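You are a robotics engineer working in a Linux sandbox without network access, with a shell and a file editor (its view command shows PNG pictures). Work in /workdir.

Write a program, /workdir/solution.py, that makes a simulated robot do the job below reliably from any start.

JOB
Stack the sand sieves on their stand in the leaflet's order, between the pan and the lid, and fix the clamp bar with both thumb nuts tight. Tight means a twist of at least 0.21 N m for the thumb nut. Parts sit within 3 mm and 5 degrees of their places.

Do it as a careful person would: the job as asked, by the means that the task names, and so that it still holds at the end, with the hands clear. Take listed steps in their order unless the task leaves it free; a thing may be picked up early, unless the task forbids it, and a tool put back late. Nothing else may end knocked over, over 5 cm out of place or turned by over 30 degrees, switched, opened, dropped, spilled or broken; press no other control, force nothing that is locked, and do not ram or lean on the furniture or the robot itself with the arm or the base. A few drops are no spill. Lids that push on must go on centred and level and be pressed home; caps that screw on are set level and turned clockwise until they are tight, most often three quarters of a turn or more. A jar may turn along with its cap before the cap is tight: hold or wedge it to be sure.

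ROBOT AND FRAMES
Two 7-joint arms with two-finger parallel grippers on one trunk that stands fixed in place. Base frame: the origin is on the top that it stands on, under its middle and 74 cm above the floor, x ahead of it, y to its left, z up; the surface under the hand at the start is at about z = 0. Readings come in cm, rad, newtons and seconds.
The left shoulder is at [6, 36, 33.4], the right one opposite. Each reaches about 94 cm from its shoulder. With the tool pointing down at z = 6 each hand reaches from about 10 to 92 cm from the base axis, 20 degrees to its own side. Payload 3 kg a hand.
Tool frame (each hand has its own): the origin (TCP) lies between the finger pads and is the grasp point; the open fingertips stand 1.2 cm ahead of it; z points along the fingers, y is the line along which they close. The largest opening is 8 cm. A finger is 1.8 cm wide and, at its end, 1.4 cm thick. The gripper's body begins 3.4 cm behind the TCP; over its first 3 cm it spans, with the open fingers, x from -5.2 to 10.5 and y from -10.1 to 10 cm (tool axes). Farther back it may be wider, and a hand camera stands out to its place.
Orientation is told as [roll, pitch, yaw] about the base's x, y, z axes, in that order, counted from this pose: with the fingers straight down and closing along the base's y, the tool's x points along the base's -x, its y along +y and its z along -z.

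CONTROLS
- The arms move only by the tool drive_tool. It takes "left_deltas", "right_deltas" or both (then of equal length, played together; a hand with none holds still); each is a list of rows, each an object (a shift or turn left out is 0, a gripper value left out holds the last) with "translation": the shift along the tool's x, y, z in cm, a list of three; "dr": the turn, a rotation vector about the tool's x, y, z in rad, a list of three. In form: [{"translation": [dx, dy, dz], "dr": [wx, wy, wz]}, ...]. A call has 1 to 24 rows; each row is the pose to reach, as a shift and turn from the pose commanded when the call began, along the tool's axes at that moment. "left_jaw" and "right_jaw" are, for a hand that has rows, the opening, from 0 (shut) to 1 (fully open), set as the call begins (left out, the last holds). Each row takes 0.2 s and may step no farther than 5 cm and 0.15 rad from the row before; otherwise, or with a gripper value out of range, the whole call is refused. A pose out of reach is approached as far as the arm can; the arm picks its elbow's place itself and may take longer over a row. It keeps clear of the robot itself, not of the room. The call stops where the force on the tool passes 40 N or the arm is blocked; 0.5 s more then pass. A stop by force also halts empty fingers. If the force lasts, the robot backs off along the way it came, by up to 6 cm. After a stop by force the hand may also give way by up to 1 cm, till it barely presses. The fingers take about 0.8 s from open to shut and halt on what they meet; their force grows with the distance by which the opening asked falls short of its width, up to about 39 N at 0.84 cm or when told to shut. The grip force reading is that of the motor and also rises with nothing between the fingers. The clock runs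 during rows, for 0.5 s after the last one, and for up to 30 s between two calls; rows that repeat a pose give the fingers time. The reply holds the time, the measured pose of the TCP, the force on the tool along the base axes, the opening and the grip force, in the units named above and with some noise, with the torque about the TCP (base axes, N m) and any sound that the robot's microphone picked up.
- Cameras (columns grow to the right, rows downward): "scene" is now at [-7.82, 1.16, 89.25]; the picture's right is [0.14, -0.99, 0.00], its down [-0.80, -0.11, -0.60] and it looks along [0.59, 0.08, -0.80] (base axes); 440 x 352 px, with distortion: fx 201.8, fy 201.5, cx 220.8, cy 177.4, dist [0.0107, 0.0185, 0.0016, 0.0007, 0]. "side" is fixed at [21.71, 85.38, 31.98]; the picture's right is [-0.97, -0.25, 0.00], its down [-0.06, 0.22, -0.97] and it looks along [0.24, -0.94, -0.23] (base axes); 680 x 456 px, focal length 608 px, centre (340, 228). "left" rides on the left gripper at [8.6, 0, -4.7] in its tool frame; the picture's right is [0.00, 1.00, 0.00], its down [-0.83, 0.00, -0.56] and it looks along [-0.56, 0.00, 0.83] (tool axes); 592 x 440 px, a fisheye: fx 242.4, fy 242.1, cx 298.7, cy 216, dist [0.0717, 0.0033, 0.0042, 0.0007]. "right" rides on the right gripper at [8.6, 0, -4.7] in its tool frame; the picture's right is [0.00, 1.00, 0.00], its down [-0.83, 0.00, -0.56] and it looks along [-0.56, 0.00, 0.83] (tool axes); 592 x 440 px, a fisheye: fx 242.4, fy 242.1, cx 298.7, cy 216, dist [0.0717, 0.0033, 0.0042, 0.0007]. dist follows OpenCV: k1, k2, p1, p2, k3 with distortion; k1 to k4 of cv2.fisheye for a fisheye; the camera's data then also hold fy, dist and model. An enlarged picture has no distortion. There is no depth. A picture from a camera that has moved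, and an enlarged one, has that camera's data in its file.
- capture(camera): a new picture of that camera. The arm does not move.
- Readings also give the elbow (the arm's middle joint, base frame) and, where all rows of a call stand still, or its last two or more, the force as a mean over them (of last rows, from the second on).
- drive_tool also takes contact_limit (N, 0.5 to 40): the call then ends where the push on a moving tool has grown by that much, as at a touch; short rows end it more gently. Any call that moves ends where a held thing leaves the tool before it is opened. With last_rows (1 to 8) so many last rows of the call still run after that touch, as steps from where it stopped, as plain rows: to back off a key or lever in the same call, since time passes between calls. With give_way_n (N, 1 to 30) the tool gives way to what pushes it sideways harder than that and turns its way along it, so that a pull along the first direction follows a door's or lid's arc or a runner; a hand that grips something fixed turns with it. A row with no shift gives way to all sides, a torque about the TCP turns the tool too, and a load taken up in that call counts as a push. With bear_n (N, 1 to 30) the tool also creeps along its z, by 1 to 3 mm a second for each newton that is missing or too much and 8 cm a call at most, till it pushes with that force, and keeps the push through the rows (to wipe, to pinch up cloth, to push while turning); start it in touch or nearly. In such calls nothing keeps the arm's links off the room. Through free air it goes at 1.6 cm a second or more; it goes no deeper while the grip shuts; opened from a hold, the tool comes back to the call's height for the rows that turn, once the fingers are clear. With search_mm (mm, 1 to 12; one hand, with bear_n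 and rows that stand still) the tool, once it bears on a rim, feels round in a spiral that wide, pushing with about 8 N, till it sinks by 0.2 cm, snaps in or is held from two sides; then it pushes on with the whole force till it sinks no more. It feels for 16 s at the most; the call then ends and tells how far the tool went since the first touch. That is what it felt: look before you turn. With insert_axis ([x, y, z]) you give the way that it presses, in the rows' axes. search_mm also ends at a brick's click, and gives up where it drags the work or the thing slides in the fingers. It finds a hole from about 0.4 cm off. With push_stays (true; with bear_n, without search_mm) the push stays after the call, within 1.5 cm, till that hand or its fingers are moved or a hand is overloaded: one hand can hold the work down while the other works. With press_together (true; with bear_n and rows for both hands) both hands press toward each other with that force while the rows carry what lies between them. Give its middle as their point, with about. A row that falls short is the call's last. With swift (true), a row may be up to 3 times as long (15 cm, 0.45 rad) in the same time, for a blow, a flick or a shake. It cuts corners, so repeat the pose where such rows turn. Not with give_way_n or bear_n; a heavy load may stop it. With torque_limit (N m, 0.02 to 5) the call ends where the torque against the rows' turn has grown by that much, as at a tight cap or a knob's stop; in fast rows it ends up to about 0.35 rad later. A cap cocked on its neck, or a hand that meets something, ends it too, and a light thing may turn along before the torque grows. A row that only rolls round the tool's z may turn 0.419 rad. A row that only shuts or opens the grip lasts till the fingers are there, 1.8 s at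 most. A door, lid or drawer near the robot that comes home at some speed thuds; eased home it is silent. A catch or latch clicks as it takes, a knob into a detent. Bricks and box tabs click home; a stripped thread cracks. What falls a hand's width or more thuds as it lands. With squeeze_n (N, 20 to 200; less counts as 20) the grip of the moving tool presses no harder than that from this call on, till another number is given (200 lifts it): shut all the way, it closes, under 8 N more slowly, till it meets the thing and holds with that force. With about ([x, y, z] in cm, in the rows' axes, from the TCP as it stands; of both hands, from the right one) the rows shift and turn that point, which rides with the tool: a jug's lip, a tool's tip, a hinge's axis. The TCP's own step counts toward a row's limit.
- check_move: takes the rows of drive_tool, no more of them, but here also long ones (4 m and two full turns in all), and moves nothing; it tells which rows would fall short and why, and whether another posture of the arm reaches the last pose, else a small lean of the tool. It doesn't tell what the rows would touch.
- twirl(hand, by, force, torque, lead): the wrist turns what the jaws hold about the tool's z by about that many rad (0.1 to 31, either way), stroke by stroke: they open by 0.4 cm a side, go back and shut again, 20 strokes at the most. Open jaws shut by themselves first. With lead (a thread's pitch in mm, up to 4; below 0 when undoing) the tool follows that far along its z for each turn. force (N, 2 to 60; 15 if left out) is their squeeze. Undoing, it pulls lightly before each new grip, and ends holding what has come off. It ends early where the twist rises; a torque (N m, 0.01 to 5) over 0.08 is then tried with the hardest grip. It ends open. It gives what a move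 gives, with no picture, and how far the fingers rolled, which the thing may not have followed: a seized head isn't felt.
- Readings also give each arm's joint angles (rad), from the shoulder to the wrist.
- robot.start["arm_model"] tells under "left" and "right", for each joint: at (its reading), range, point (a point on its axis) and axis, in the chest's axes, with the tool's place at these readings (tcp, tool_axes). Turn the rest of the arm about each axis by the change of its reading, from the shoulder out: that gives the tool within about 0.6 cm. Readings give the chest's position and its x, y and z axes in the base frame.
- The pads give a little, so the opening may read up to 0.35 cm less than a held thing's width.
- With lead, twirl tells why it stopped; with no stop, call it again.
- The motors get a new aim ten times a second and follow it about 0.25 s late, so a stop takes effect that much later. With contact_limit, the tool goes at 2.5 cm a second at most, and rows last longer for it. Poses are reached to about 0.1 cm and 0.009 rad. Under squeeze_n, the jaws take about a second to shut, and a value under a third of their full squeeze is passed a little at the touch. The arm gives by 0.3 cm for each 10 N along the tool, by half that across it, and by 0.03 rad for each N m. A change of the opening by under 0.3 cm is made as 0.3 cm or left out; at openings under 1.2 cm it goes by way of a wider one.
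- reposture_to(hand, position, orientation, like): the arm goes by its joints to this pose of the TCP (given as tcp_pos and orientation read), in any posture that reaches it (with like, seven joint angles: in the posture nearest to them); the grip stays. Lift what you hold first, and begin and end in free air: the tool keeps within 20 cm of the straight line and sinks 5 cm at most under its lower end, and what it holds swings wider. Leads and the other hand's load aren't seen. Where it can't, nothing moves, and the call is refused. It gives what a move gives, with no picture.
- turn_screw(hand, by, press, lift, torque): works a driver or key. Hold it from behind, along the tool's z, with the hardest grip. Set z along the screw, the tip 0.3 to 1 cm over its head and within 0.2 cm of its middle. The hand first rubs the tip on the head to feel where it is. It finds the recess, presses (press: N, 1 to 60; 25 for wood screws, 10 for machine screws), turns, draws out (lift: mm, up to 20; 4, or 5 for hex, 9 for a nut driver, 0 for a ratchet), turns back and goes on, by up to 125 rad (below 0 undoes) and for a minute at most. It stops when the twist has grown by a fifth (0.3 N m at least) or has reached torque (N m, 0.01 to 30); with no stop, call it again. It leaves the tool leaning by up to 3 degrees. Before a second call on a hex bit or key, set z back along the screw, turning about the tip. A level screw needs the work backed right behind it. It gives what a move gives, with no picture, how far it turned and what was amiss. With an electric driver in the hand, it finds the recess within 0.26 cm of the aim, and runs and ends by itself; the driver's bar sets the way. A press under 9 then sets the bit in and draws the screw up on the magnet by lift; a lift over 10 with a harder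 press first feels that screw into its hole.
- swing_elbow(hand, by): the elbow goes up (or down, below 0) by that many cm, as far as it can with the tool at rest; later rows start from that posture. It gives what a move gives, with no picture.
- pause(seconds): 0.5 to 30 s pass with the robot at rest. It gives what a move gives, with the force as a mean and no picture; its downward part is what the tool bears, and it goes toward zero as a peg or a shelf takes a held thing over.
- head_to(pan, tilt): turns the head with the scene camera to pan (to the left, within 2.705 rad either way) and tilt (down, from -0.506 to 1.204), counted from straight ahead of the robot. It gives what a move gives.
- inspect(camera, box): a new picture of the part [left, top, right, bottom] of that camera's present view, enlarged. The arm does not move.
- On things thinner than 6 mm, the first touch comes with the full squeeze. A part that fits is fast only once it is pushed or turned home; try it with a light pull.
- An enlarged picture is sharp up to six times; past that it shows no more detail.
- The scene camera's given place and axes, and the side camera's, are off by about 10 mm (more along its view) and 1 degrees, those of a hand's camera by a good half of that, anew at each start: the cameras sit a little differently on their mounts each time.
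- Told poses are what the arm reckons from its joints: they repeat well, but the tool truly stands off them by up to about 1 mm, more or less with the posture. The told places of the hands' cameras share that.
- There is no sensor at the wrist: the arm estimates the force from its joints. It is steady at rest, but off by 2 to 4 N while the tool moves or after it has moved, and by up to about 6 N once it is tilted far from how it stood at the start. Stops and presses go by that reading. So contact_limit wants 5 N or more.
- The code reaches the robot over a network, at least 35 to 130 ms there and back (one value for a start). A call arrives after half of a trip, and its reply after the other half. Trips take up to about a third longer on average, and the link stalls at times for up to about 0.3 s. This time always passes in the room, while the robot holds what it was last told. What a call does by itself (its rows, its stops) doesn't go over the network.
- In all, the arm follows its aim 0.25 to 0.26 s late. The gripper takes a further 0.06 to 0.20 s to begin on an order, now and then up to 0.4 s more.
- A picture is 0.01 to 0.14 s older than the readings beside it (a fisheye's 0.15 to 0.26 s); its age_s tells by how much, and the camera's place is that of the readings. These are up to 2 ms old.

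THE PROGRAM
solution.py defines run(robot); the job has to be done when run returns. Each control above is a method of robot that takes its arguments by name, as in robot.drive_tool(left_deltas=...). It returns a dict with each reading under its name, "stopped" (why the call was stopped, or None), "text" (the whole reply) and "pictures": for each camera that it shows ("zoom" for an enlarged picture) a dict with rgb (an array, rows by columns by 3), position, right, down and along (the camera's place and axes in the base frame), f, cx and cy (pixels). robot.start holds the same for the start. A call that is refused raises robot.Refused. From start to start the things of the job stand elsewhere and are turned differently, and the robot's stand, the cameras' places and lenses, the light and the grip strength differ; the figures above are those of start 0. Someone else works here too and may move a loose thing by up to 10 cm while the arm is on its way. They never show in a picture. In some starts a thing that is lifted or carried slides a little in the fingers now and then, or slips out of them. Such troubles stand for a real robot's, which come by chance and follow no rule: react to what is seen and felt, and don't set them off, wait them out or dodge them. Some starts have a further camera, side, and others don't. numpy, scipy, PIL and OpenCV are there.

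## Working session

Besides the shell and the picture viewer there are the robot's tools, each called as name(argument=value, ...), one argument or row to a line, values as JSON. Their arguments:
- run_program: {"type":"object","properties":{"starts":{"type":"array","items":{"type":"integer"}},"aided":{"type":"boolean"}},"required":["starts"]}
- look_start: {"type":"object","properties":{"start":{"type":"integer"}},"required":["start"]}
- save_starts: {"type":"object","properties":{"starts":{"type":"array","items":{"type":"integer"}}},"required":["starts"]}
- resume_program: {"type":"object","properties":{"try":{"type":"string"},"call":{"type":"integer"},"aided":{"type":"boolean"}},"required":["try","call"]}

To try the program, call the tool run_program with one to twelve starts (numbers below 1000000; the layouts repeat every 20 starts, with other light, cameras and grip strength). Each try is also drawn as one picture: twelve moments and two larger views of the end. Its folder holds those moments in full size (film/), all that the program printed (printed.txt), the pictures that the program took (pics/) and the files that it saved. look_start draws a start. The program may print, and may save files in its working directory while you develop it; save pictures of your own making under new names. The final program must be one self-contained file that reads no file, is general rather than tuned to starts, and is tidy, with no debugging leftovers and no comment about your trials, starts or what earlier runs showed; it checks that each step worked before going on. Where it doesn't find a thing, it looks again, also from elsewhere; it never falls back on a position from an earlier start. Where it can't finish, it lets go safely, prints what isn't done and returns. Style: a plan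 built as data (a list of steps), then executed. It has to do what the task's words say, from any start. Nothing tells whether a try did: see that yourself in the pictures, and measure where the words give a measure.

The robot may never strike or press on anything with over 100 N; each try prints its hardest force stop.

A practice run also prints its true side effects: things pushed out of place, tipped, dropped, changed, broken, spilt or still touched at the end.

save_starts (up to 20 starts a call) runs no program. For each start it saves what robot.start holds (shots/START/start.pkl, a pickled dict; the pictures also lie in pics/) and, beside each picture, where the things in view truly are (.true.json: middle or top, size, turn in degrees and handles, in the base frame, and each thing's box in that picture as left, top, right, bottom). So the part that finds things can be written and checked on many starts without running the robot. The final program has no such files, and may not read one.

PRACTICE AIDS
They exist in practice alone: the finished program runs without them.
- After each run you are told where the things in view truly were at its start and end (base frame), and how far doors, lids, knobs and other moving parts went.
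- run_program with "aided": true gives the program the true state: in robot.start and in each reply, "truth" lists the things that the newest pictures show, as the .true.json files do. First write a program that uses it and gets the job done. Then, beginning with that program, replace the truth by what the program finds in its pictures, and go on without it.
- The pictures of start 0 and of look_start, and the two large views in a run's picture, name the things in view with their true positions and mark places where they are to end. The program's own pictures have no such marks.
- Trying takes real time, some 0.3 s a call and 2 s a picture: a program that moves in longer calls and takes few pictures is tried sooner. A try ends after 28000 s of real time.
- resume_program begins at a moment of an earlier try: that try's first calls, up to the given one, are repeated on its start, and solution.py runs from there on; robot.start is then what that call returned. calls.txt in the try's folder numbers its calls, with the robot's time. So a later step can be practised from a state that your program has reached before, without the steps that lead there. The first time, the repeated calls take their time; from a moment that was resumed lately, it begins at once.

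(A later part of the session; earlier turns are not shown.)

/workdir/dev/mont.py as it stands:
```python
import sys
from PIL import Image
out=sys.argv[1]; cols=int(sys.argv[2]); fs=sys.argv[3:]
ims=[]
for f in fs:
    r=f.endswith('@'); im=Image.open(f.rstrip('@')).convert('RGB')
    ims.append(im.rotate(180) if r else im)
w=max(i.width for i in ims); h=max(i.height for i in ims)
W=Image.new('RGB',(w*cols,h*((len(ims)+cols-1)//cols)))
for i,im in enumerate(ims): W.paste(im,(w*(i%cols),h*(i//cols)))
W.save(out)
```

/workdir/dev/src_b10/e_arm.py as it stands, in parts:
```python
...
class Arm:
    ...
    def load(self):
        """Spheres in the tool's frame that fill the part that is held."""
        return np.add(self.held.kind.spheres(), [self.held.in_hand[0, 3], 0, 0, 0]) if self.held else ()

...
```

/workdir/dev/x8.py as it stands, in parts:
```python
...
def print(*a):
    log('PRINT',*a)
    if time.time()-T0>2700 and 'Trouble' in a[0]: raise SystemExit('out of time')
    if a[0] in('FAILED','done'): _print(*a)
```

View /workdir/runs/044_start73/film.png

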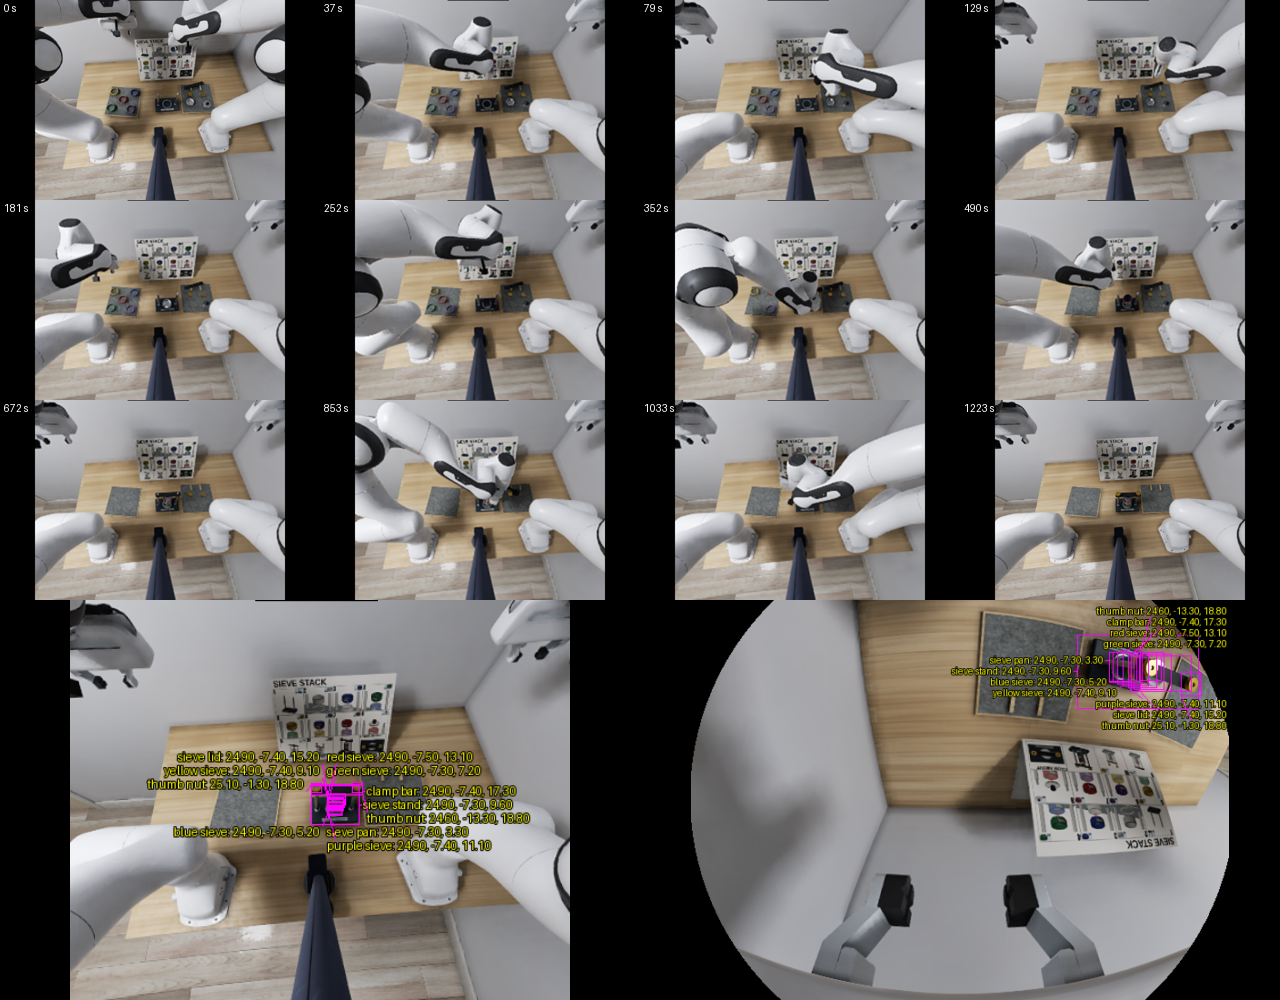

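```bash
cd /workdir && cp solution.py dev/final_v4.py && rm -rf dev/src_b11 && cp -r src dev/src_b11 && ls runs/044_start73 && head -c 1500 runs/044_start73/calls.txt; for s in 65 66 67 68 69 70 71 72 73 74 75 76; do echo == $s; grep -i -c "twirl" runs/044_start$s/calls.txt; done
```

```text
calls.txt
film
film.png
pics
printed.txt
solution.py
1 0.8 s drive_tool
2 2.0 s drive_tool
3 4.2 s reposture_to
4 6.0 s reposture_to
5 8.4 s reposture_to
6 9.4 s pause
7 9.5 s capture
8 13.4 s inspect
9 14.9 s reposture_to
10 15.9 s pause
11 16.0 s capture
12 16.5 s inspect
13 18.8 s reposture_to
14 22.6 s reposture_to
15 24.3 s reposture_to
16 25.8 s reposture_to
17 26.9 s pause
18 26.9 s inspect
19 27.3 s inspect
20 28.0 s inspect
21 31.8 s reposture_to
22 33.4 s reposture_to
23 34.8 s reposture_to
24 35.8 s pause
25 35.9 s inspect
26 36.3 s inspect
27 37.0 s inspect
28 39.6 s reposture_to
29 40.7 s pause
30 40.7 s inspect
31 41.1 s inspect
32 41.8 s inspect
33 46.1 s reposture_to
34 47.9 s reposture_to
35 49.6 s reposture_to
36 50.6 s pause
37 50.7 s inspect
38 51.0 s inspect
39 51.7 s inspect
40 59.2 s reposture_to
41 60.3 s pause
42 60.3 s inspect
43 60.7 s inspect
44 61.5 s inspect
45 66.1 s reposture_to
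46 68.2 s reposture_to
47 70.2 s reposture_to
48 73.2 s reposture_to
49 74.3 s pause
50 74.3 s inspect
51 74.7 s inspect
52 75.5 s inspect
53 79.4 s reposture_to
54 80.7 s reposture_to
55 82.1 s reposture_to
56 83.2 s pause
57 83.2 s inspect
58 83.7 s inspect
59 84.3 s inspect
60 87.4 s reposture_to
61 88.5 s pause
62 88.5 s inspect
63 88.9 s inspect
64 89.7 s inspect
65 92.5 s reposture_to
66 93.6 s pause
67 93.6 s inspect
68 94.0 s inspect
69 94.7 s inspect
70 98.0 s reposture_to
71 99.0 s pause
72 99.1 s inspect
73 99.6 s inspect
74 100.4 s inspect
75 108.1 s reposture_to
76 109.2 s pause
77 109.2 s inspect
78 109.6 s == 65
7
== 66
7
== 67
7
== 68
7
== 69
7
== 70
7
== 71
8
== 72
7
== 73
9
== 74
7
== 75
7
== 76
7
```

run_program(
  starts=[77,78,79,80,81,82,83,84,85,86,87,88],
)

```text
start 77: the program ran to its end; ended at 1056 s after 545 calls; force stops 0; side effects: none; picture: runs/045_start77/film.png
truly, at the start (base frame, cm): sieve stand middle [29.5, -6.9, 9.6], turned -102.0 degrees; sieve pan middle [28.1, -25.5, 2.1], turned -98.0 degrees; blue sieve middle [40.2, 12.1, 2.2], turned -14.0 degrees; green sieve middle [31.6, 27.9, 2.2], turned -35.0 degrees; yellow sieve middle [40.7, 28.2, 2.2], turned -64.0 degrees; purple sieve middle [26.4, 13.8, 2.2], turned -100.0 degrees; red sieve middle [34.5, 19.5, 2.2], turned -100.0 degrees; sieve lid middle [26.4, -37.4, 2.3], turned -98.0 degrees; clamp bar middle [41.1, -33.5, 2.3], turned -98.0 degrees; thumb nut middle [33.8, -29.9, 1.7], turned 177.0 degrees; thumb nut middle [34.7, -35.1, 1.7], turned -119.0 degrees; sieve leaflet middle [61.5, -3.9, 13.3], turned -94.0 degrees; sieve board middle [34.5, 19.5, 0.5], turned -100.0 degrees; clamp board middle [33.2, -32.3, 1.0],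 turned -98.0 degrees
truly, at the end (base frame, cm): sieve stand middle [29.5, -6.9, 9.6], turned -103.0 degrees; sieve pan middle [29.5, -6.9, 3.3], turned 170.0 degrees; blue sieve middle [29.5, -7.0, 5.2], turned -103.0 degrees; green sieve middle [29.5, -7.0, 7.2], turned 76.0 degrees; yellow sieve middle [29.5, -7.0, 9.1], turned -103.0 degrees; purple sieve middle [29.5, -6.9, 11.1], turned 77.0 degrees; red sieve middle [29.4, -6.9, 13.1], turned -102.0 degrees; sieve lid middle [29.5, -6.9, 15.2], turned 90.0 degrees; clamp bar middle [29.5, -6.9, 17.3], turned -103.0 degrees; thumb nut middle [28.1, -12.8, 18.8], turned -25.0 degrees; thumb nut middle [30.8, -1.1, 18.8], turned 135.0 degrees
The sieves are stacked and clamped.

start 78: the program ran to its end; ended at 1088 s after 524 calls; force stops 0; side effects: none; picture: runs/045_start78/film.png
truly, at the start (base frame, cm): sieve stand middle [35.5, -0.3, 9.6], turned -81.0 degrees; sieve pan middle [29.7, -23.5, 2.1], turned -105.0 degrees; blue sieve middle [45.1, 20.6, 2.2], turned -87.0 degrees; green sieve middle [31.3, 34.3, 2.2], turned -87.0 degrees; yellow sieve middle [42.9, 35.7, 2.2], turned 168.0 degrees; purple sieve middle [30.3, 19.9, 2.2], turned 2.0 degrees; red sieve middle [38.7, 27.8, 2.2], turned -87.0 degrees; sieve lid middle [26.7, -35.1, 2.3], turned -105.0 degrees; clamp bar middle [41.8, -32.8, 2.3], turned -105.0 degrees; thumb nut middle [36.4, -26.8, 1.7], turned -105.0 degrees; thumb nut middle [34.1, -35.5, 1.7], turned -105.0 degrees; sieve board middle [38.7, 27.8, 0.5], turned -87.0 degrees; sieve leaflet middle [63.1, -0.3, 13.3], turned -90.0 degrees; clamp board middle [34.0, -30.8, 1.0], turned -105.0 degrees
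truly, at the end (base frame, cm): sieve stand middle [35.3, -0.2, 9.6], turned -81.0 degrees; sieve pan middle [35.4, -0.3, 3.3], turned 3.0 degrees; blue sieve middle [35.3, -0.3, 5.2], turned -81.0 degrees; green sieve middle [35.3, -0.3, 7.2], turned -82.0 degrees; yellow sieve middle [35.3, -0.3, 9.1], turned 99.0 degrees; purple sieve middle [35.3, -0.2, 11.1], turned 100.0 degrees; red sieve middle [35.3, -0.2, 13.1], turned -87.0 degrees; sieve lid middle [35.2, -0.2, 15.2], turned 85.0 degrees; clamp bar middle [35.4, -0.2, 17.3], turned -82.0 degrees; thumb nut middle [36.2, -6.2, 18.8], turned -80.0 degrees; thumb nut middle [34.4, 5.7, 18.8], turned 112.0 degrees
The sieves are stacked and clamped.

start 79: the program ran to its end; ended at 1160 s after 584 calls; force stops 0; side effects: none; picture: runs/045_start79/film.png
truly, at the start (base frame, cm): sieve stand middle [27.4, 6.8, 9.6], turned -98.0 degrees; sieve pan middle [25.9, -15.8, 2.1], turned -152.0 degrees; blue sieve middle [38.7, 22.5, 2.2], turned -96.0 degrees; green sieve middle [27.2, 38.2, 2.2], turned -96.0 degrees; yellow sieve middle [41.4, 39.5, 2.2], turned 62.0 degrees; purple sieve middle [25.8, 24.2, 2.2], turned -96.0 degrees; red sieve middle [33.5, 30.5, 2.2], turned -96.0 degrees; sieve lid middle [22.3, -27.2, 2.3], turned -38.0 degrees; clamp bar middle [38.1, -24.7, 2.3], turned -99.0 degrees; thumb nut middle [32.2, -19.2, 1.7], turned -99.0 degrees; thumb nut middle [30.8, -28.1, 1.7], turned -99.0 degrees; sieve leaflet middle [58.1, 3.4, 13.3], turned -91.0 degrees; sieve board middle [33.5, 30.5, 0.5], turned -96.0 degrees; clamp board middle [30.2, -23.5, 1.0], turned -99.0 degrees
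truly, at the end (base frame, cm): sieve stand middle [27.4, 6.8, 9.6], turned -100.0 degrees; sieve pan middle [27.5, 6.8, 3.3], turned -21.0 degrees; blue sieve middle [27.4, 6.8, 5.2], turned -93.0 degrees; green sieve middle [27.4, 6.8, 7.2], turned 81.0 degrees; yellow sieve middle [27.4, 6.7, 9.1], turned 80.0 degrees; purple sieve middle [27.5, 6.7, 11.1], turned 80.0 degrees; red sieve middle [27.5, 6.7, 13.1], turned -99.0 degrees; sieve lid middle [27.5, 6.7, 15.2], turned 114.0 degrees; clamp bar middle [27.4, 6.9, 17.3], turned -100.0 degrees; thumb nut middle [26.4, 0.9, 18.8], turned -113.0 degrees; thumb nut middle [28.4, 12.7, 18.8], turned 113.0 degrees
Trouble in 'stack the leaflet's sieve no. 5': the left arm stopped at [31.7 27.7 12.3]: stopped (left hand): the held thing left the tool; the commanded pose is now the measured one
The sieves are stacked and clamped.

start 80: the program ran to its end; ended at 1163 s after 614 calls; force stops 0; side effects: none; picture: runs/045_start80/film.png
truly, at the start (base frame, cm): sieve stand middle [34.8, 1.3, 9.6], turned -100.0 degrees; sieve pan middle [27.4, -26.3, 2.1], turned -69.0 degrees; blue sieve middle [45.4, 20.8, 2.2], turned -17.0 degrees; green sieve middle [31.1, 34.3, 2.2], turned -92.0 degrees; yellow sieve middle [43.4, 35.7, 2.2], turned -150.0 degrees; purple sieve middle [30.5, 20.4, 2.2], turned -92.0 degrees; red sieve middle [37.8, 27.1, 2.2], turned -92.0 degrees; sieve lid middle [31.6, -37.5, 2.3], turned -69.0 degrees; clamp bar middle [42.6, -26.9, 2.3], turned -69.0 degrees; thumb nut middle [34.7, -25.1, 1.7], turned -69.0 degrees; thumb nut middle [39.0, -33.6, 1.7], turned -152.0 degrees; sieve leaflet middle [62.6, -6.5, 13.3], turned -90.0 degrees; sieve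 board middle [37.8, 27.1, 0.5], turned -92.0 degrees; clamp board middle [35.1, -29.8, 1.0], turned -69.0 degrees
truly, at the end (base frame, cm): sieve stand middle [34.8, 1.3, 9.6], turned -100.0 degrees; sieve pan middle [34.7, 1.2, 3.3], turned 102.0 degrees; blue sieve middle [34.7, 1.2, 5.2], turned -103.0 degrees; green sieve middle [34.7, 1.2, 7.2], turned -99.0 degrees; yellow sieve middle [34.8, 1.3, 9.1], turned 89.0 degrees; purple sieve middle [34.8, 1.3, 11.1], turned 80.0 degrees; red sieve middle [34.7, 1.3, 13.1], turned -100.0 degrees; sieve lid middle [34.8, 1.2, 15.2], turned 148.0 degrees; clamp bar middle [34.7, 1.4, 17.3], turned 81.0 degrees; thumb nut middle [35.8, 7.2, 18.8], turned 173.0 degrees; thumb nut middle [33.7, -4.6, 18.8], turned -144.0 degrees
Trouble in 'stack the leaflet's sieve no. 2': the left arm stopped at [45.2 12.3 22.1]: stopped (left hand): the held thing left the tool; the commanded pose is now the measured one
Trouble in 'stack the leaflet's sieve no. 2': the left hand stopped at [49.8  8.  10.5]: stopped in row 3 (left hand): the held thing left the tool; the commanded pose is now the measured one
The sieves are stacked and clamped.

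start 81: the program ran to its end; ended at 1059 s after 540 calls; force stops 0; side effects: none; picture: runs/045_start81/film.png
truly, at the start (base frame, cm): sieve stand middle [24.2, -8.8, 9.6], turned -121.0 degrees; sieve pan middle [25.9, -31.9, 2.1], turned 169.0 degrees; blue sieve middle [35.6, 10.9, 2.2], turned -85.0 degrees; green sieve middle [21.4, 24.2, 2.2], turned -85.0 degrees; yellow sieve middle [34.3, 25.9, 2.2], turned -85.0 degrees; purple sieve middle [22.6, 10.2, 2.2], turned -85.0 degrees; red sieve middle [29.0, 17.9, 2.2], turned -85.0 degrees; sieve lid middle [22.2, -45.2, 2.3], turned 163.0 degrees; clamp bar middle [38.4, -39.6, 2.3], turned -93.0 degrees; thumb nut middle [31.9, -34.8, 1.7], turned -93.0 degrees; thumb nut middle [31.4, -43.8, 1.7], turned -93.0 degrees; clamp board middle [30.4, -39.2, 1.0], turned -93.0 degrees; sieve leaflet middle [56.3, -10.6, 13.3], turned -93.0 degrees
truly, at the end (base frame, cm): sieve stand middle [24.0, -8.8, 9.6], turned -122.0 degrees; sieve pan middle [24.1, -8.8, 3.3], turned -46.0 degrees; blue sieve middle [24.1, -8.8, 5.2], turned -122.0 degrees; green sieve middle [24.1, -8.8, 7.2], turned 59.0 degrees; yellow sieve middle [24.0, -8.8, 9.1], turned 58.0 degrees; purple sieve middle [24.0, -8.8, 11.1], turned -122.0 degrees; red sieve middle [24.0, -8.9, 13.1], turned -123.0 degrees; sieve lid middle [24.0, -8.9, 15.2], turned 90.0 degrees; clamp bar middle [24.0, -8.8, 17.3], turned -122.0 degrees; thumb nut middle [20.8, -13.9, 18.8], turned -123.0 degrees; thumb nut middle [27.2, -3.7, 18.8], turned -180.0 degrees
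The sieves are stacked and clamped.

start 82: the program ran to its end; ended at 1037 s after 561 calls; force stops 0; side effects: none; picture: runs/045_start82/film.png
truly, at the start (base frame, cm): sieve stand middle [37.5, 0.6, 9.6], turned -81.0 degrees; sieve pan middle [30.2, -22.8, 2.1], turned -107.0 degrees; blue sieve middle [38.4, 21.9, 2.2], turned -97.0 degrees; green sieve middle [27.1, 37.7, 2.2], turned -97.0 degrees; yellow sieve middle [40.1, 36.8, 2.2], turned -97.0 degrees; purple sieve middle [25.5, 23.8, 2.2], turned -97.0 degrees; red sieve middle [33.3, 30.0, 2.2], turned -97.0 degrees; sieve lid middle [25.5, -35.3, 2.3], turned 133.0 degrees; clamp bar middle [42.0, -32.6, 2.3], turned -107.0 degrees; thumb nut middle [37.3, -24.8, 1.7], turned 153.0 degrees; thumb nut middle [34.2, -35.0, 1.7], turned -107.0 degrees; sieve leaflet middle [61.7, -1.4, 13.3], turned -89.0 degrees; sieve board middle [33.3, 30.0, 0.5], turned -97.0 degrees; clamp board middle [34.3, -30.3, 1.0], turned -107.0 degrees
truly, at the end (base frame, cm): sieve stand middle [37.4, 0.6, 9.6], turned -81.0 degrees; sieve pan middle [37.3, 0.6, 3.3], turned 122.0 degrees; blue sieve middle [37.3, 0.5, 5.2], turned 99.0 degrees; green sieve middle [37.2, 0.5, 7.2], turned -81.0 degrees; yellow sieve middle [37.3, 0.5, 9.1], turned -81.0 degrees; purple sieve middle [37.3, 0.5, 11.1], turned 99.0 degrees; red sieve middle [37.3, 0.4, 13.1], turned -81.0 degrees; sieve lid middle [37.3, 0.5, 15.2], turned -36.0 degrees; clamp bar middle [37.4, 0.6, 17.3], turned -81.0 degrees; thumb nut middle [38.3, -5.3, 18.8], turned 170.0 degrees; thumb nut middle [36.4, 6.5, 18.8], turned 171.0 degrees
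Trouble in 'stack the leaflet's sieve no. 1': the hand met something on its way down to the blue sieve
The sieves are stacked and clamped.

start 83: the program ran to its end; ended at 1061 s after 543 calls; force stops 0; side effects: none; picture: runs/045_start83/film.png
truly, at the start (base frame, cm): sieve stand middle [34.0, 2.2, 9.6], turned -92.0 degrees; sieve pan middle [28.6, -16.3, 2.1], turned 134.0 degrees; blue sieve middle [41.0, 23.3, 2.2], turned -99.0 degrees; green sieve middle [30.4, 39.6, 2.2], turned -99.0 degrees; yellow sieve middle [43.3, 38.1, 2.2], turned -99.0 degrees; purple sieve middle [28.3, 25.8, 2.2], turned -99.0 degrees; red sieve middle [36.3, 31.6, 2.2], turned -99.0 degrees; sieve lid middle [30.1, -28.4, 2.3], turned -91.0 degrees; clamp bar middle [44.2, -22.6, 2.3], turned -91.0 degrees; thumb nut middle [37.5, -18.0, 1.7], turned -91.0 degrees; thumb nut middle [35.6, -28.6, 1.7], turned -3.0 degrees; sieve leaflet middle [62.3, 1.5, 13.3], turned -88.0 degrees; sieve board middle [36.3, 31.6, 0.5], turned -99.0 degrees; clamp board middle [36.2, -22.5, 1.0], turned -91.0 degrees
truly, at the end (base frame, cm): sieve stand middle [34.0, 2.2, 9.6], turned -93.0 degrees; sieve pan middle [34.0, 2.3, 3.3], turned -7.0 degrees; blue sieve middle [34.0, 2.3, 5.2], turned -92.0 degrees; green sieve middle [34.0, 2.2, 7.2], turned -93.0 degrees; yellow sieve middle [34.0, 2.2, 9.1], turned -92.0 degrees; purple sieve middle [34.0, 2.2, 11.1], turned 88.0 degrees; red sieve middle [34.0, 2.2, 13.1], turned -93.0 degrees; sieve lid middle [34.0, 2.2, 15.2], turned 108.0 degrees; clamp bar middle [34.0, 2.2, 17.3], turned -93.0 degrees; thumb nut middle [33.7, -3.8, 18.8], turned -94.0 degrees; thumb nut middle [34.2, 8.2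, 18.8], turned -114.0 degrees
Trouble in 'stack the leaflet's sieve no. 5': the hand met something on its way down to the red sieve
The sieves are stacked and clamped.

start 84: the program ran to its end; ended at 999 s after 527 calls; force stops 0; side effects: none; picture: runs/045_start84/film.png
truly, at the start (base frame, cm): sieve stand middle [35.6, -6.8, 9.6], turned -89.0 degrees; sieve pan middle [31.0, -26.7, 2.1], turned 85.0 degrees; blue sieve middle [39.2, 15.5, 2.2], turned 166.0 degrees; green sieve middle [24.8, 27.8, 2.2], turned -78.0 degrees; yellow sieve middle [37.4, 31.0, 2.2], turned -78.0 degrees; purple sieve middle [27.6, 14.1, 2.2], turned -78.0 degrees; red sieve middle [33.1, 22.4, 2.2], turned -78.0 degrees; sieve lid middle [25.5, -39.0, 2.3], turned 115.0 degrees; clamp bar middle [42.4, -38.8, 2.3], turned -115.0 degrees; thumb nut middle [38.2, -31.9, 1.7], turned -115.0 degrees; thumb nut middle [34.4, -40.0, 1.7], turned -115.0 degrees; sieve leaflet middle [62.6, -3.1, 13.3], turned -90.0 degrees; clamp board middle [35.1, -35.4, 1.0], turned -115.0 degrees; sieve board middle [33.1, 22.4, 0.5], turned -78.0 degrees
truly, at the end (base frame, cm): sieve stand middle [35.5, -6.9, 9.6], turned -90.0 degrees; sieve pan middle [35.6, -6.9, 3.3], turned -12.0 degrees; blue sieve middle [35.5, -6.9, 5.2], turned 90.0 degrees; green sieve middle [35.5, -6.8, 7.2], turned 90.0 degrees; yellow sieve middle [35.5, -6.9, 9.1], turned -91.0 degrees; purple sieve middle [35.6, -6.8, 11.1], turned -90.0 degrees; red sieve middle [35.6, -6.9, 13.1], turned 91.0 degrees; sieve lid middle [35.6, -6.9, 15.2], turned 37.0 degrees; clamp bar middle [35.6, -6.9, 17.3], turned -90.0 degrees; thumb nut middle [35.6, -12.9, 18.8], turned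 -66.0 degrees; thumb nut middle [35.5, -0.9, 18.8], turned -145.0 degrees
The sieves are stacked and clamped.

start 85: the program ran to its end; ended at 1355 s after 661 calls; force stops 0; side effects: none; picture: runs/045_start85/film.png
truly, at the start (base frame, cm): sieve stand middle [31.1, -5.0, 9.6], turned -78.0 degrees; sieve pan middle [30.5, -29.0, 2.1], turned -85.0 degrees; blue sieve middle [41.2, 14.6, 2.2], turned 45.0 degrees; green sieve middle [27.3, 29.9, 2.2], turned 41.0 degrees; yellow sieve middle [39.9, 33.1, 2.2], turned 19.0 degrees; purple sieve middle [31.8, 14.8, 2.2], turned 13.0 degrees; red sieve middle [35.7, 22.7, 2.2], turned -80.0 degrees; sieve lid middle [30.4, -41.2, 2.3], turned -10.0 degrees; clamp bar middle [44.9, -33.7, 2.3], turned -85.0 degrees; thumb nut middle [37.9, -29.8, 1.7], turned -85.0 degrees; thumb nut middle [39.8, -40.5, 1.7], turned -156.0 degrees; sieve leaflet middle [63.1, -5.0, 13.3], turned -90.0 degrees; clamp board middle [37.0, -34.4, 1.0], turned -85.0 degrees; sieve board middle [35.7, 22.7, 0.5], turned -80.0 degrees
truly, at the end (base frame, cm): sieve stand middle [31.2, -5.1, 9.6], turned -78.0 degrees; sieve pan middle [31.2, -5.0, 3.3], turned 54.0 degrees; blue sieve middle [31.2, -5.1, 5.2], turned -78.0 degrees; green sieve middle [31.1, -5.1, 7.2], turned -71.0 degrees; yellow sieve middle [31.2, -5.1, 9.1], turned -78.0 degrees; purple sieve middle [31.2, -5.2, 11.1], turned -77.0 degrees; red sieve middle [31.2, -5.2, 13.1], turned -78.0 degrees; sieve lid middle [31.2, -5.2, 15.2], turned -77.0 degrees; clamp bar middle [31.2, -5.1, 17.3], turned -78.0 degrees; thumb nut middle [29.9, 0.8, 18.8], turned -16.0 degrees; thumb nut middle [32.4, -10.9, 18.8], turned -107.0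 degrees
Trouble in 'set the pan on the stand': the right arm stopped at [ 35.7 -30.9  12.5]: stopped (right hand): the held thing left the tool; the commanded pose is now the measured one
Trouble in 'stack the leaflet's sieve no. 5': the left hand stopped at [35.8 22.6 10.5]: stopped in row 3 (left hand): the held thing left the tool; the commanded pose is now the measured one
Trouble in 'stack the leaflet's sieve no. 5': the left arm stopped at [38.3 21.5 10.5]: stopped (left hand): the held thing left the tool; the commanded pose is now the measured one
The sieves are stacked and clamped.

start 86: the program ran to its end; ended at 1254 s after 605 calls; force stops 0; side effects: none; picture: runs/045_start86/film.png
truly, at the start (base frame, cm): sieve stand middle [36.6, 1.0, 9.6], turned -63.0 degrees; sieve pan middle [28.5, -25.2, 2.1], turned -77.0 degrees; blue sieve middle [42.7, 20.5, 2.2], turned -80.0 degrees; green sieve middle [27.3, 32.5, 2.2], turned -80.0 degrees; yellow sieve middle [38.8, 34.5, 2.2], turned 95.0 degrees; purple sieve middle [29.8, 18.7, 2.2], turned -80.0 degrees; red sieve middle [35.4, 26.8, 2.2], turned -80.0 degrees; sieve lid middle [31.3, -36.9, 2.3], turned -77.0 degrees; clamp bar middle [43.5, -27.8, 2.3], turned -77.0 degrees; thumb nut middle [36.0, -25.0, 1.7], turned -77.0 degrees; thumb nut middle [38.0, -33.7, 1.7], turned -77.0 degrees; sieve leaflet middle [62.4, 12.3, 13.3], turned -91.0 degrees; clamp board middle [35.7, -29.6, 1.0], turned -77.0 degrees; sieve board middle [35.4, 26.8, 0.5], turned -80.0 degrees
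truly, at the end (base frame, cm): sieve stand middle [36.4, 1.0, 9.6], turned -65.0 degrees; sieve pan middle [36.4, 0.9, 3.3], turned 131.0 degrees; blue sieve middle [36.4, 1.0, 5.2], turned -65.0 degrees; green sieve middle [36.3, 1.0, 7.2], turned 115.0 degrees; yellow sieve middle [36.3, 1.0, 9.1], turned -66.0 degrees; purple sieve middle [36.4, 0.9, 11.1], turned 114.0 degrees; red sieve middle [36.4, 0.9, 13.1], turned -65.0 degrees; sieve lid middle [36.4, 0.9, 15.2], turned 149.0 degrees; clamp bar middle [36.4, 1.0, 17.3], turned -65.0 degrees; thumb nut middle [33.9, 6.4, 18.8], turned -4.0 degrees; thumb nut middle [38.9, -4.5, 18.8], turned -19.0 degrees
Trouble in 'stack the leaflet's sieve no. 5': the left hand stopped at [35.4 26.8 10.5]: stopped in row 3 (left hand): the held thing left the tool; the commanded pose is now the measured one
Trouble in 'stack the leaflet's sieve no. 5': the left hand stopped at [37.4 28.1 10.5]: stopped in row 3 (left hand): the held thing left the tool; the commanded pose is now the measured one
The sieves are stacked and clamped.

start 87: the program ran to its end; ended at 1026 s after 510 calls; force stops 0; side effects: none; picture: runs/045_start87/film.png
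truly, at the start (base frame, cm): sieve stand middle [27.0, 10.2, 9.6], turned -76.0 degrees; sieve pan middle [31.4, -12.0, 2.1], turned -97.0 degrees; blue sieve middle [38.4, 29.9, 2.2], turned -99.0 degrees; green sieve middle [27.8, 46.2, 2.2], turned -99.0 degrees; yellow sieve middle [40.7, 44.7, 2.2], turned -99.0 degrees; purple sieve middle [25.6, 32.4, 2.2], turned -99.0 degrees; red sieve middle [33.6, 38.2, 2.2], turned -99.0 degrees; sieve lid middle [30.0, -23.9, 2.3], turned -97.0 degrees; clamp bar middle [42.6, -20.5, 2.3], turned -103.0 degrees; thumb nut middle [38.5, -14.3, 1.7], turned -97.0 degrees; thumb nut middle [37.4, -23.3, 1.7], turned -97.0 degrees; sieve board middle [33.6, 38.2, 0.5], turned -99.0 degrees; sieve leaflet middle [63.0, 9.5, 13.3], turned -90.0 degrees; clamp board middle [36.7, -18.6, 1.0], turned -97.0 degrees
truly, at the end (base frame, cm): sieve stand middle [26.9, 10.1, 9.6], turned -76.0 degrees; sieve pan middle [26.9, 10.1, 3.3], turned -41.0 degrees; blue sieve middle [26.9, 10.1, 5.2], turned -76.0 degrees; green sieve middle [26.9, 10.1, 7.2], turned -77.0 degrees; yellow sieve middle [27.0, 10.1, 9.1], turned -76.0 degrees; purple sieve middle [27.0, 10.1, 11.1], turned 104.0 degrees; red sieve middle [26.9, 10.0, 13.1], turned 104.0 degrees; sieve lid middle [26.9, 10.0, 15.2], turned 98.0 degrees; clamp bar middle [26.9, 10.1, 17.3], turned -76.0 degrees; thumb nut middle [28.3, 4.3, 18.8], turned -94.0 degrees; thumb nut middle [25.4, 16.0, 18.8], turned 55.0 degrees
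The sieves are stacked and clamped.

start 88: the program ran to its end; ended at 1012 s after 529 calls; force stops 0; side effects: none; picture: runs/045_start88/film.png
truly, at the start (base frame, cm): sieve stand middle [30.1, 4.2, 9.6], turned 39.0 degrees; sieve pan middle [22.4, -21.6, 2.1], turned -67.0 degrees; blue sieve middle [38.2, 24.2, 2.2], turned -163.0 degrees; green sieve middle [25.3, 37.8, 2.2], turned -98.0 degrees; yellow sieve middle [38.3, 36.5, 2.2], turned -98.0 degrees; purple sieve middle [23.4, 23.9, 2.2], turned -98.0 degrees; red sieve middle [31.3, 29.9, 2.2], turned -98.0 degrees; sieve lid middle [27.0, -32.7, 2.3], turned -67.0 degrees; clamp bar middle [37.7, -21.7, 2.3], turned -67.0 degrees; thumb nut middle [29.7, -20.2, 1.7], turned -67.0 degrees; thumb nut middle [33.2, -28.5, 1.7], turned -67.0 degrees; sieve leaflet middle [58.1, 5.1, 13.3], turned -90.0 degrees; sieve board middle [31.3, 29.9, 0.5], turned -98.0 degrees; clamp board middle [30.3, -24.8, 1.0], turned -67.0 degrees
truly, at the end (base frame, cm): sieve stand middle [30.1, 4.2, 9.6], turned 38.0 degrees; sieve pan middle [30.0, 4.2, 3.3], turned 84.0 degrees; blue sieve middle [30.0, 4.2, 5.2], turned -142.0 degrees; green sieve middle [30.0, 4.1, 7.2], turned 33.0 degrees; yellow sieve middle [30.1, 4.1, 9.1], turned -148.0 degrees; purple sieve middle [30.1, 4.1, 11.1], turned 39.0 degrees; red sieve middle [30.2, 4.1, 13.1], turned 37.0 degrees; sieve lid middle [30.2, 4.1, 15.2], turned 119.0 degrees; clamp bar middle [30.1, 4.1, 17.3], turned 38.0 degrees; thumb nut middle [25.3, 0.5, 18.8], turned -72.0 degrees; thumb nut middle [34.8, 7.8, 18.8], turned 136.0 degrees
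The sieves are stacked and clamped.
```

```bash
cd /workdir && cmp solution.py runs/045_start88/solution.py && cmp solution.py runs/044_start65/solution.py && echo same; grep -n -i -E "open\(|pickle|truth|start [0-9]|trial|debug|TODO|imwrite|\.save" solution.py; grep -n "^import\|^from" solution.py; cat dev/pick2.py; sed -n 100,190p runs/045_start82/calls.txt | tr '\n' ';'; ls runs/045_start82/pics | grep png | sed -n 55,90p | tr '\n' ' '
```

```text
same
6:from contextlib import suppress
7:from dataclasses import dataclass, replace
8:from itertools import product
10:import cv2
11:import numpy as np
12:from scipy.spatial.transform import Rotation
"""pick2.py run call count ... : the last pictures taken before that call"""
import sys,glob,os,subprocess
out=[]; A=sys.argv[1:]
for run,call,cnt in zip(A[::3],A[1::3],A[2::3]):
    run='/workdir/runs/'+run; L=[l.split() for l in open(run+'/calls.txt')]
    pics=sorted((p for p in glob.glob(run+'/pics/*.png') if not os.path.basename(p).startswith('000_')),key=lambda p:int(os.path.basename(p).split('_')[0]))
    k=sum(l[-1] in('inspect','capture') for l in L if int(l[0])<int(call))
    out+=pics[k-int(cnt):k]; print(run,len(pics),sum(l[-1] in('inspect','capture') for l in L),[os.path.basename(p) for p in pics[k-int(cnt):k]])
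subprocess.run(['python3','/workdir/dev/mont.py','/workdir/view/m.png','4',*out])
100 139.9 s reposture_to;101 140.9 s pause;102 141.0 s inspect;103 141.1 s inspect;104 141.9 s drive_tool;105 148.8 s drive_tool;106 149.9 s pause;107 149.9 s inspect;108 151.6 s drive_tool;109 152.4 s drive_tool;110 153.2 s drive_tool;111 153.9 s drive_tool;112 155.0 s drive_tool;113 156.1 s pause;114 156.2 s inspect;115 161.1 s drive_tool;116 162.6 s drive_tool;117 165.2 s drive_tool;118 166.2 s pause;119 166.3 s inspect;120 168.1 s drive_tool;121 170.3 s reposture_to;122 171.9 s reposture_to;123 173.0 s pause;124 173.0 s capture;125 173.2 s inspect;126 173.4 s inspect;127 173.7 s inspect;128 174.0 s inspect;129 174.3 s inspect;130 176.8 s reposture_to;131 177.8 s drive_tool;132 178.9 s pause;133 178.9 s inspect;134 179.1 s check_move;135 179.9 s drive_tool;136 183.1 s drive_tool;137 184.7 s pause;138 185.7 s drive_tool;139 187.2 s pause;140 190.5 s reposture_to;141 191.7 s reposture_to;142 193.5 s reposture_to;143 194.6 s pause;144 194.6 s capture;145 195.1 s inspect;146 195.5 s inspect;147 197.5 s reposture_to;148 198.5 s pause;149 198.6 s capture;150 198.7 s inspect;151 199.0 s inspect;152 199.3 s inspect;153 199.5 s inspect;154 199.8 s inspect;155 202.6 s inspect;156 203.3 s inspect;157 204.0 s inspect;158 207.2 s reposture_to;159 208.0 s drive_tool;160 209.1 s pause;161 209.2 s inspect;162 209.3 s check_move;163 210.1 s drive_tool;164 213.6 s drive_tool;165 214.7 s pause;166 214.7 s inspect;167 215.6 s drive_tool;168 217.3 s drive_tool;169 218.8 s drive_tool;170 222.3 s reposture_to;171 224.4 s reposture_to;172 225.9 s reposture_to;173 227.0 s pause;174 227.0 s inspect;175 227.1 s inspect;176 229.7 s drive_tool;177 235.8 s drive_tool;178 236.9 s pause;179 237.0 s inspect;180 238.5 s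 drive_tool;181 239.3 s drive_tool;182 240.0 s drive_tool;183 240.8 s drive_tool;184 242.8 s drive_tool;185 244.4 s drive_tool;186 247.0 s drive_tool;187 248.0 s pause;188 248.1 s inspect;189 250.2 s drive_tool;190 253.4 s reposture_to;125_zoom.png 130_zoom.png 137_zoom.png 143_zoom.png 149_left.png 150_zoom.png 151_zoom.png 152_zoom.png 153_zoom.png 154_zoom.png 158_zoom.png 171_left.png 172_zoom.png 173_zoom.png 176_left.png 177_zoom.png 178_zoom.png 179_zoom.png 180_zoom.png 181_zoom.png 182_zoom.png 184_zoom.png 185_zoom.png 189_zoom.png 195_zoom.png 204_zoom.png 205_zoom.png 209_zoom.png 219_zoom.png 228_zoom.png 233_zoom.png 245_zoom.png 246_zoom.png 251_zoom.png 260_zoom.png 268_zoom.png 
```

View /workdir/runs/045_start85/film.png

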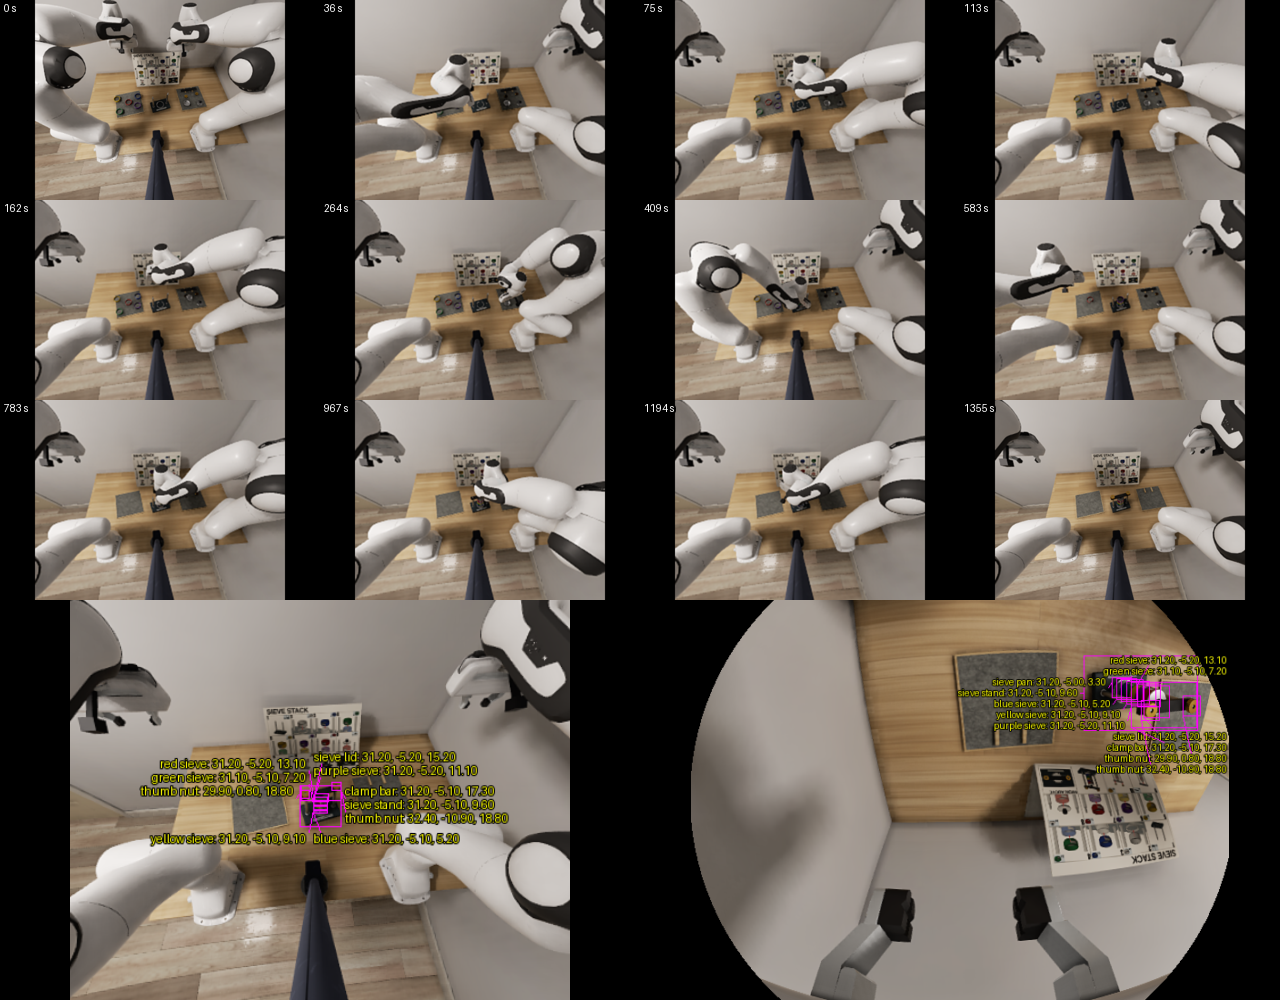

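```bash
cd /workdir && python3 dev/pick2.py 045_start82 125 1 045_start82 134 1 045_start82 150 1 045_start82 162 1 && python3 - <<'EOF'
import json,glob
for n in ('149_left','158_zoom','176_left','189_zoom'):
    for f in glob.glob(f'/workdir/runs/045_start82/pics/{n}.json'):
        d=json.load(open(f)); print(n,{k:d[k] for k in d if k in('position','along')})
EOF
```

```text
/workdir/runs/045_start82 147 147 ['149_left.png']
/workdir/runs/045_start82 147 147 ['158_zoom.png']
/workdir/runs/045_start82 147 147 ['176_left.png']
/workdir/runs/045_start82 147 147 ['189_zoom.png']
149_left {'position': [28.53, 27.98, 32.61], 'along': [0.5611, -0.0036, -0.8277]}
158_zoom {'position': [35.11, 29.61, 15.05], 'along': [0.2095, -0.5253, -0.8247]}
176_left {'position': [28.58, 27.98, 32.59], 'along': [0.5594, -0.002, -0.8289]}
189_zoom {'position': [29.41, 15.09, 15.07], 'along': [0.3502, 0.4384, -0.8277]}
```

View /workdir/view/m.png

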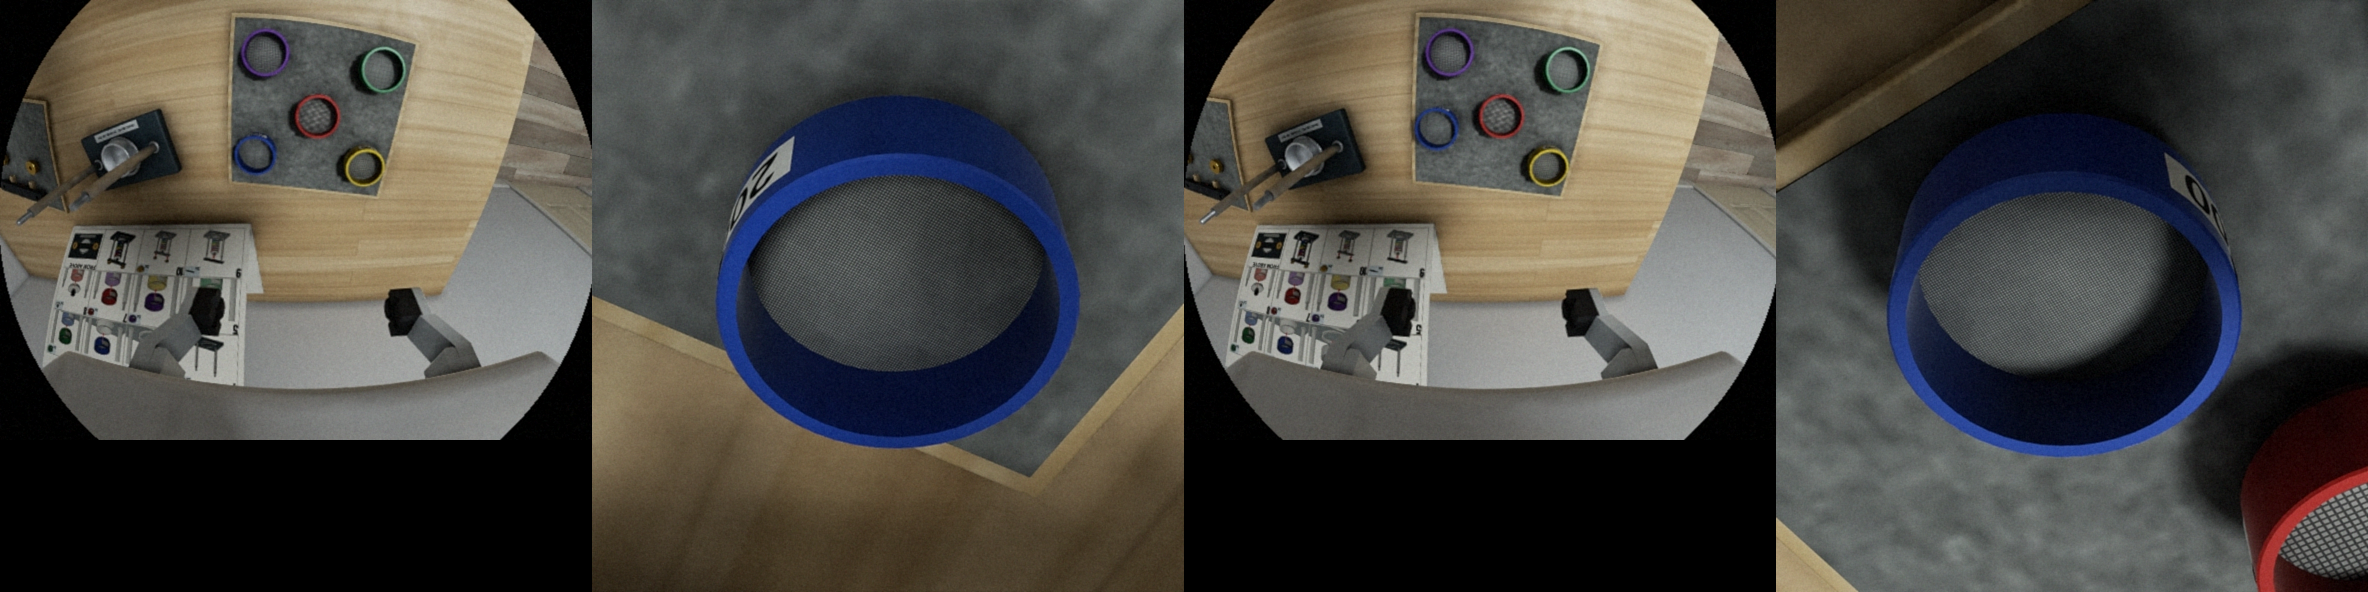

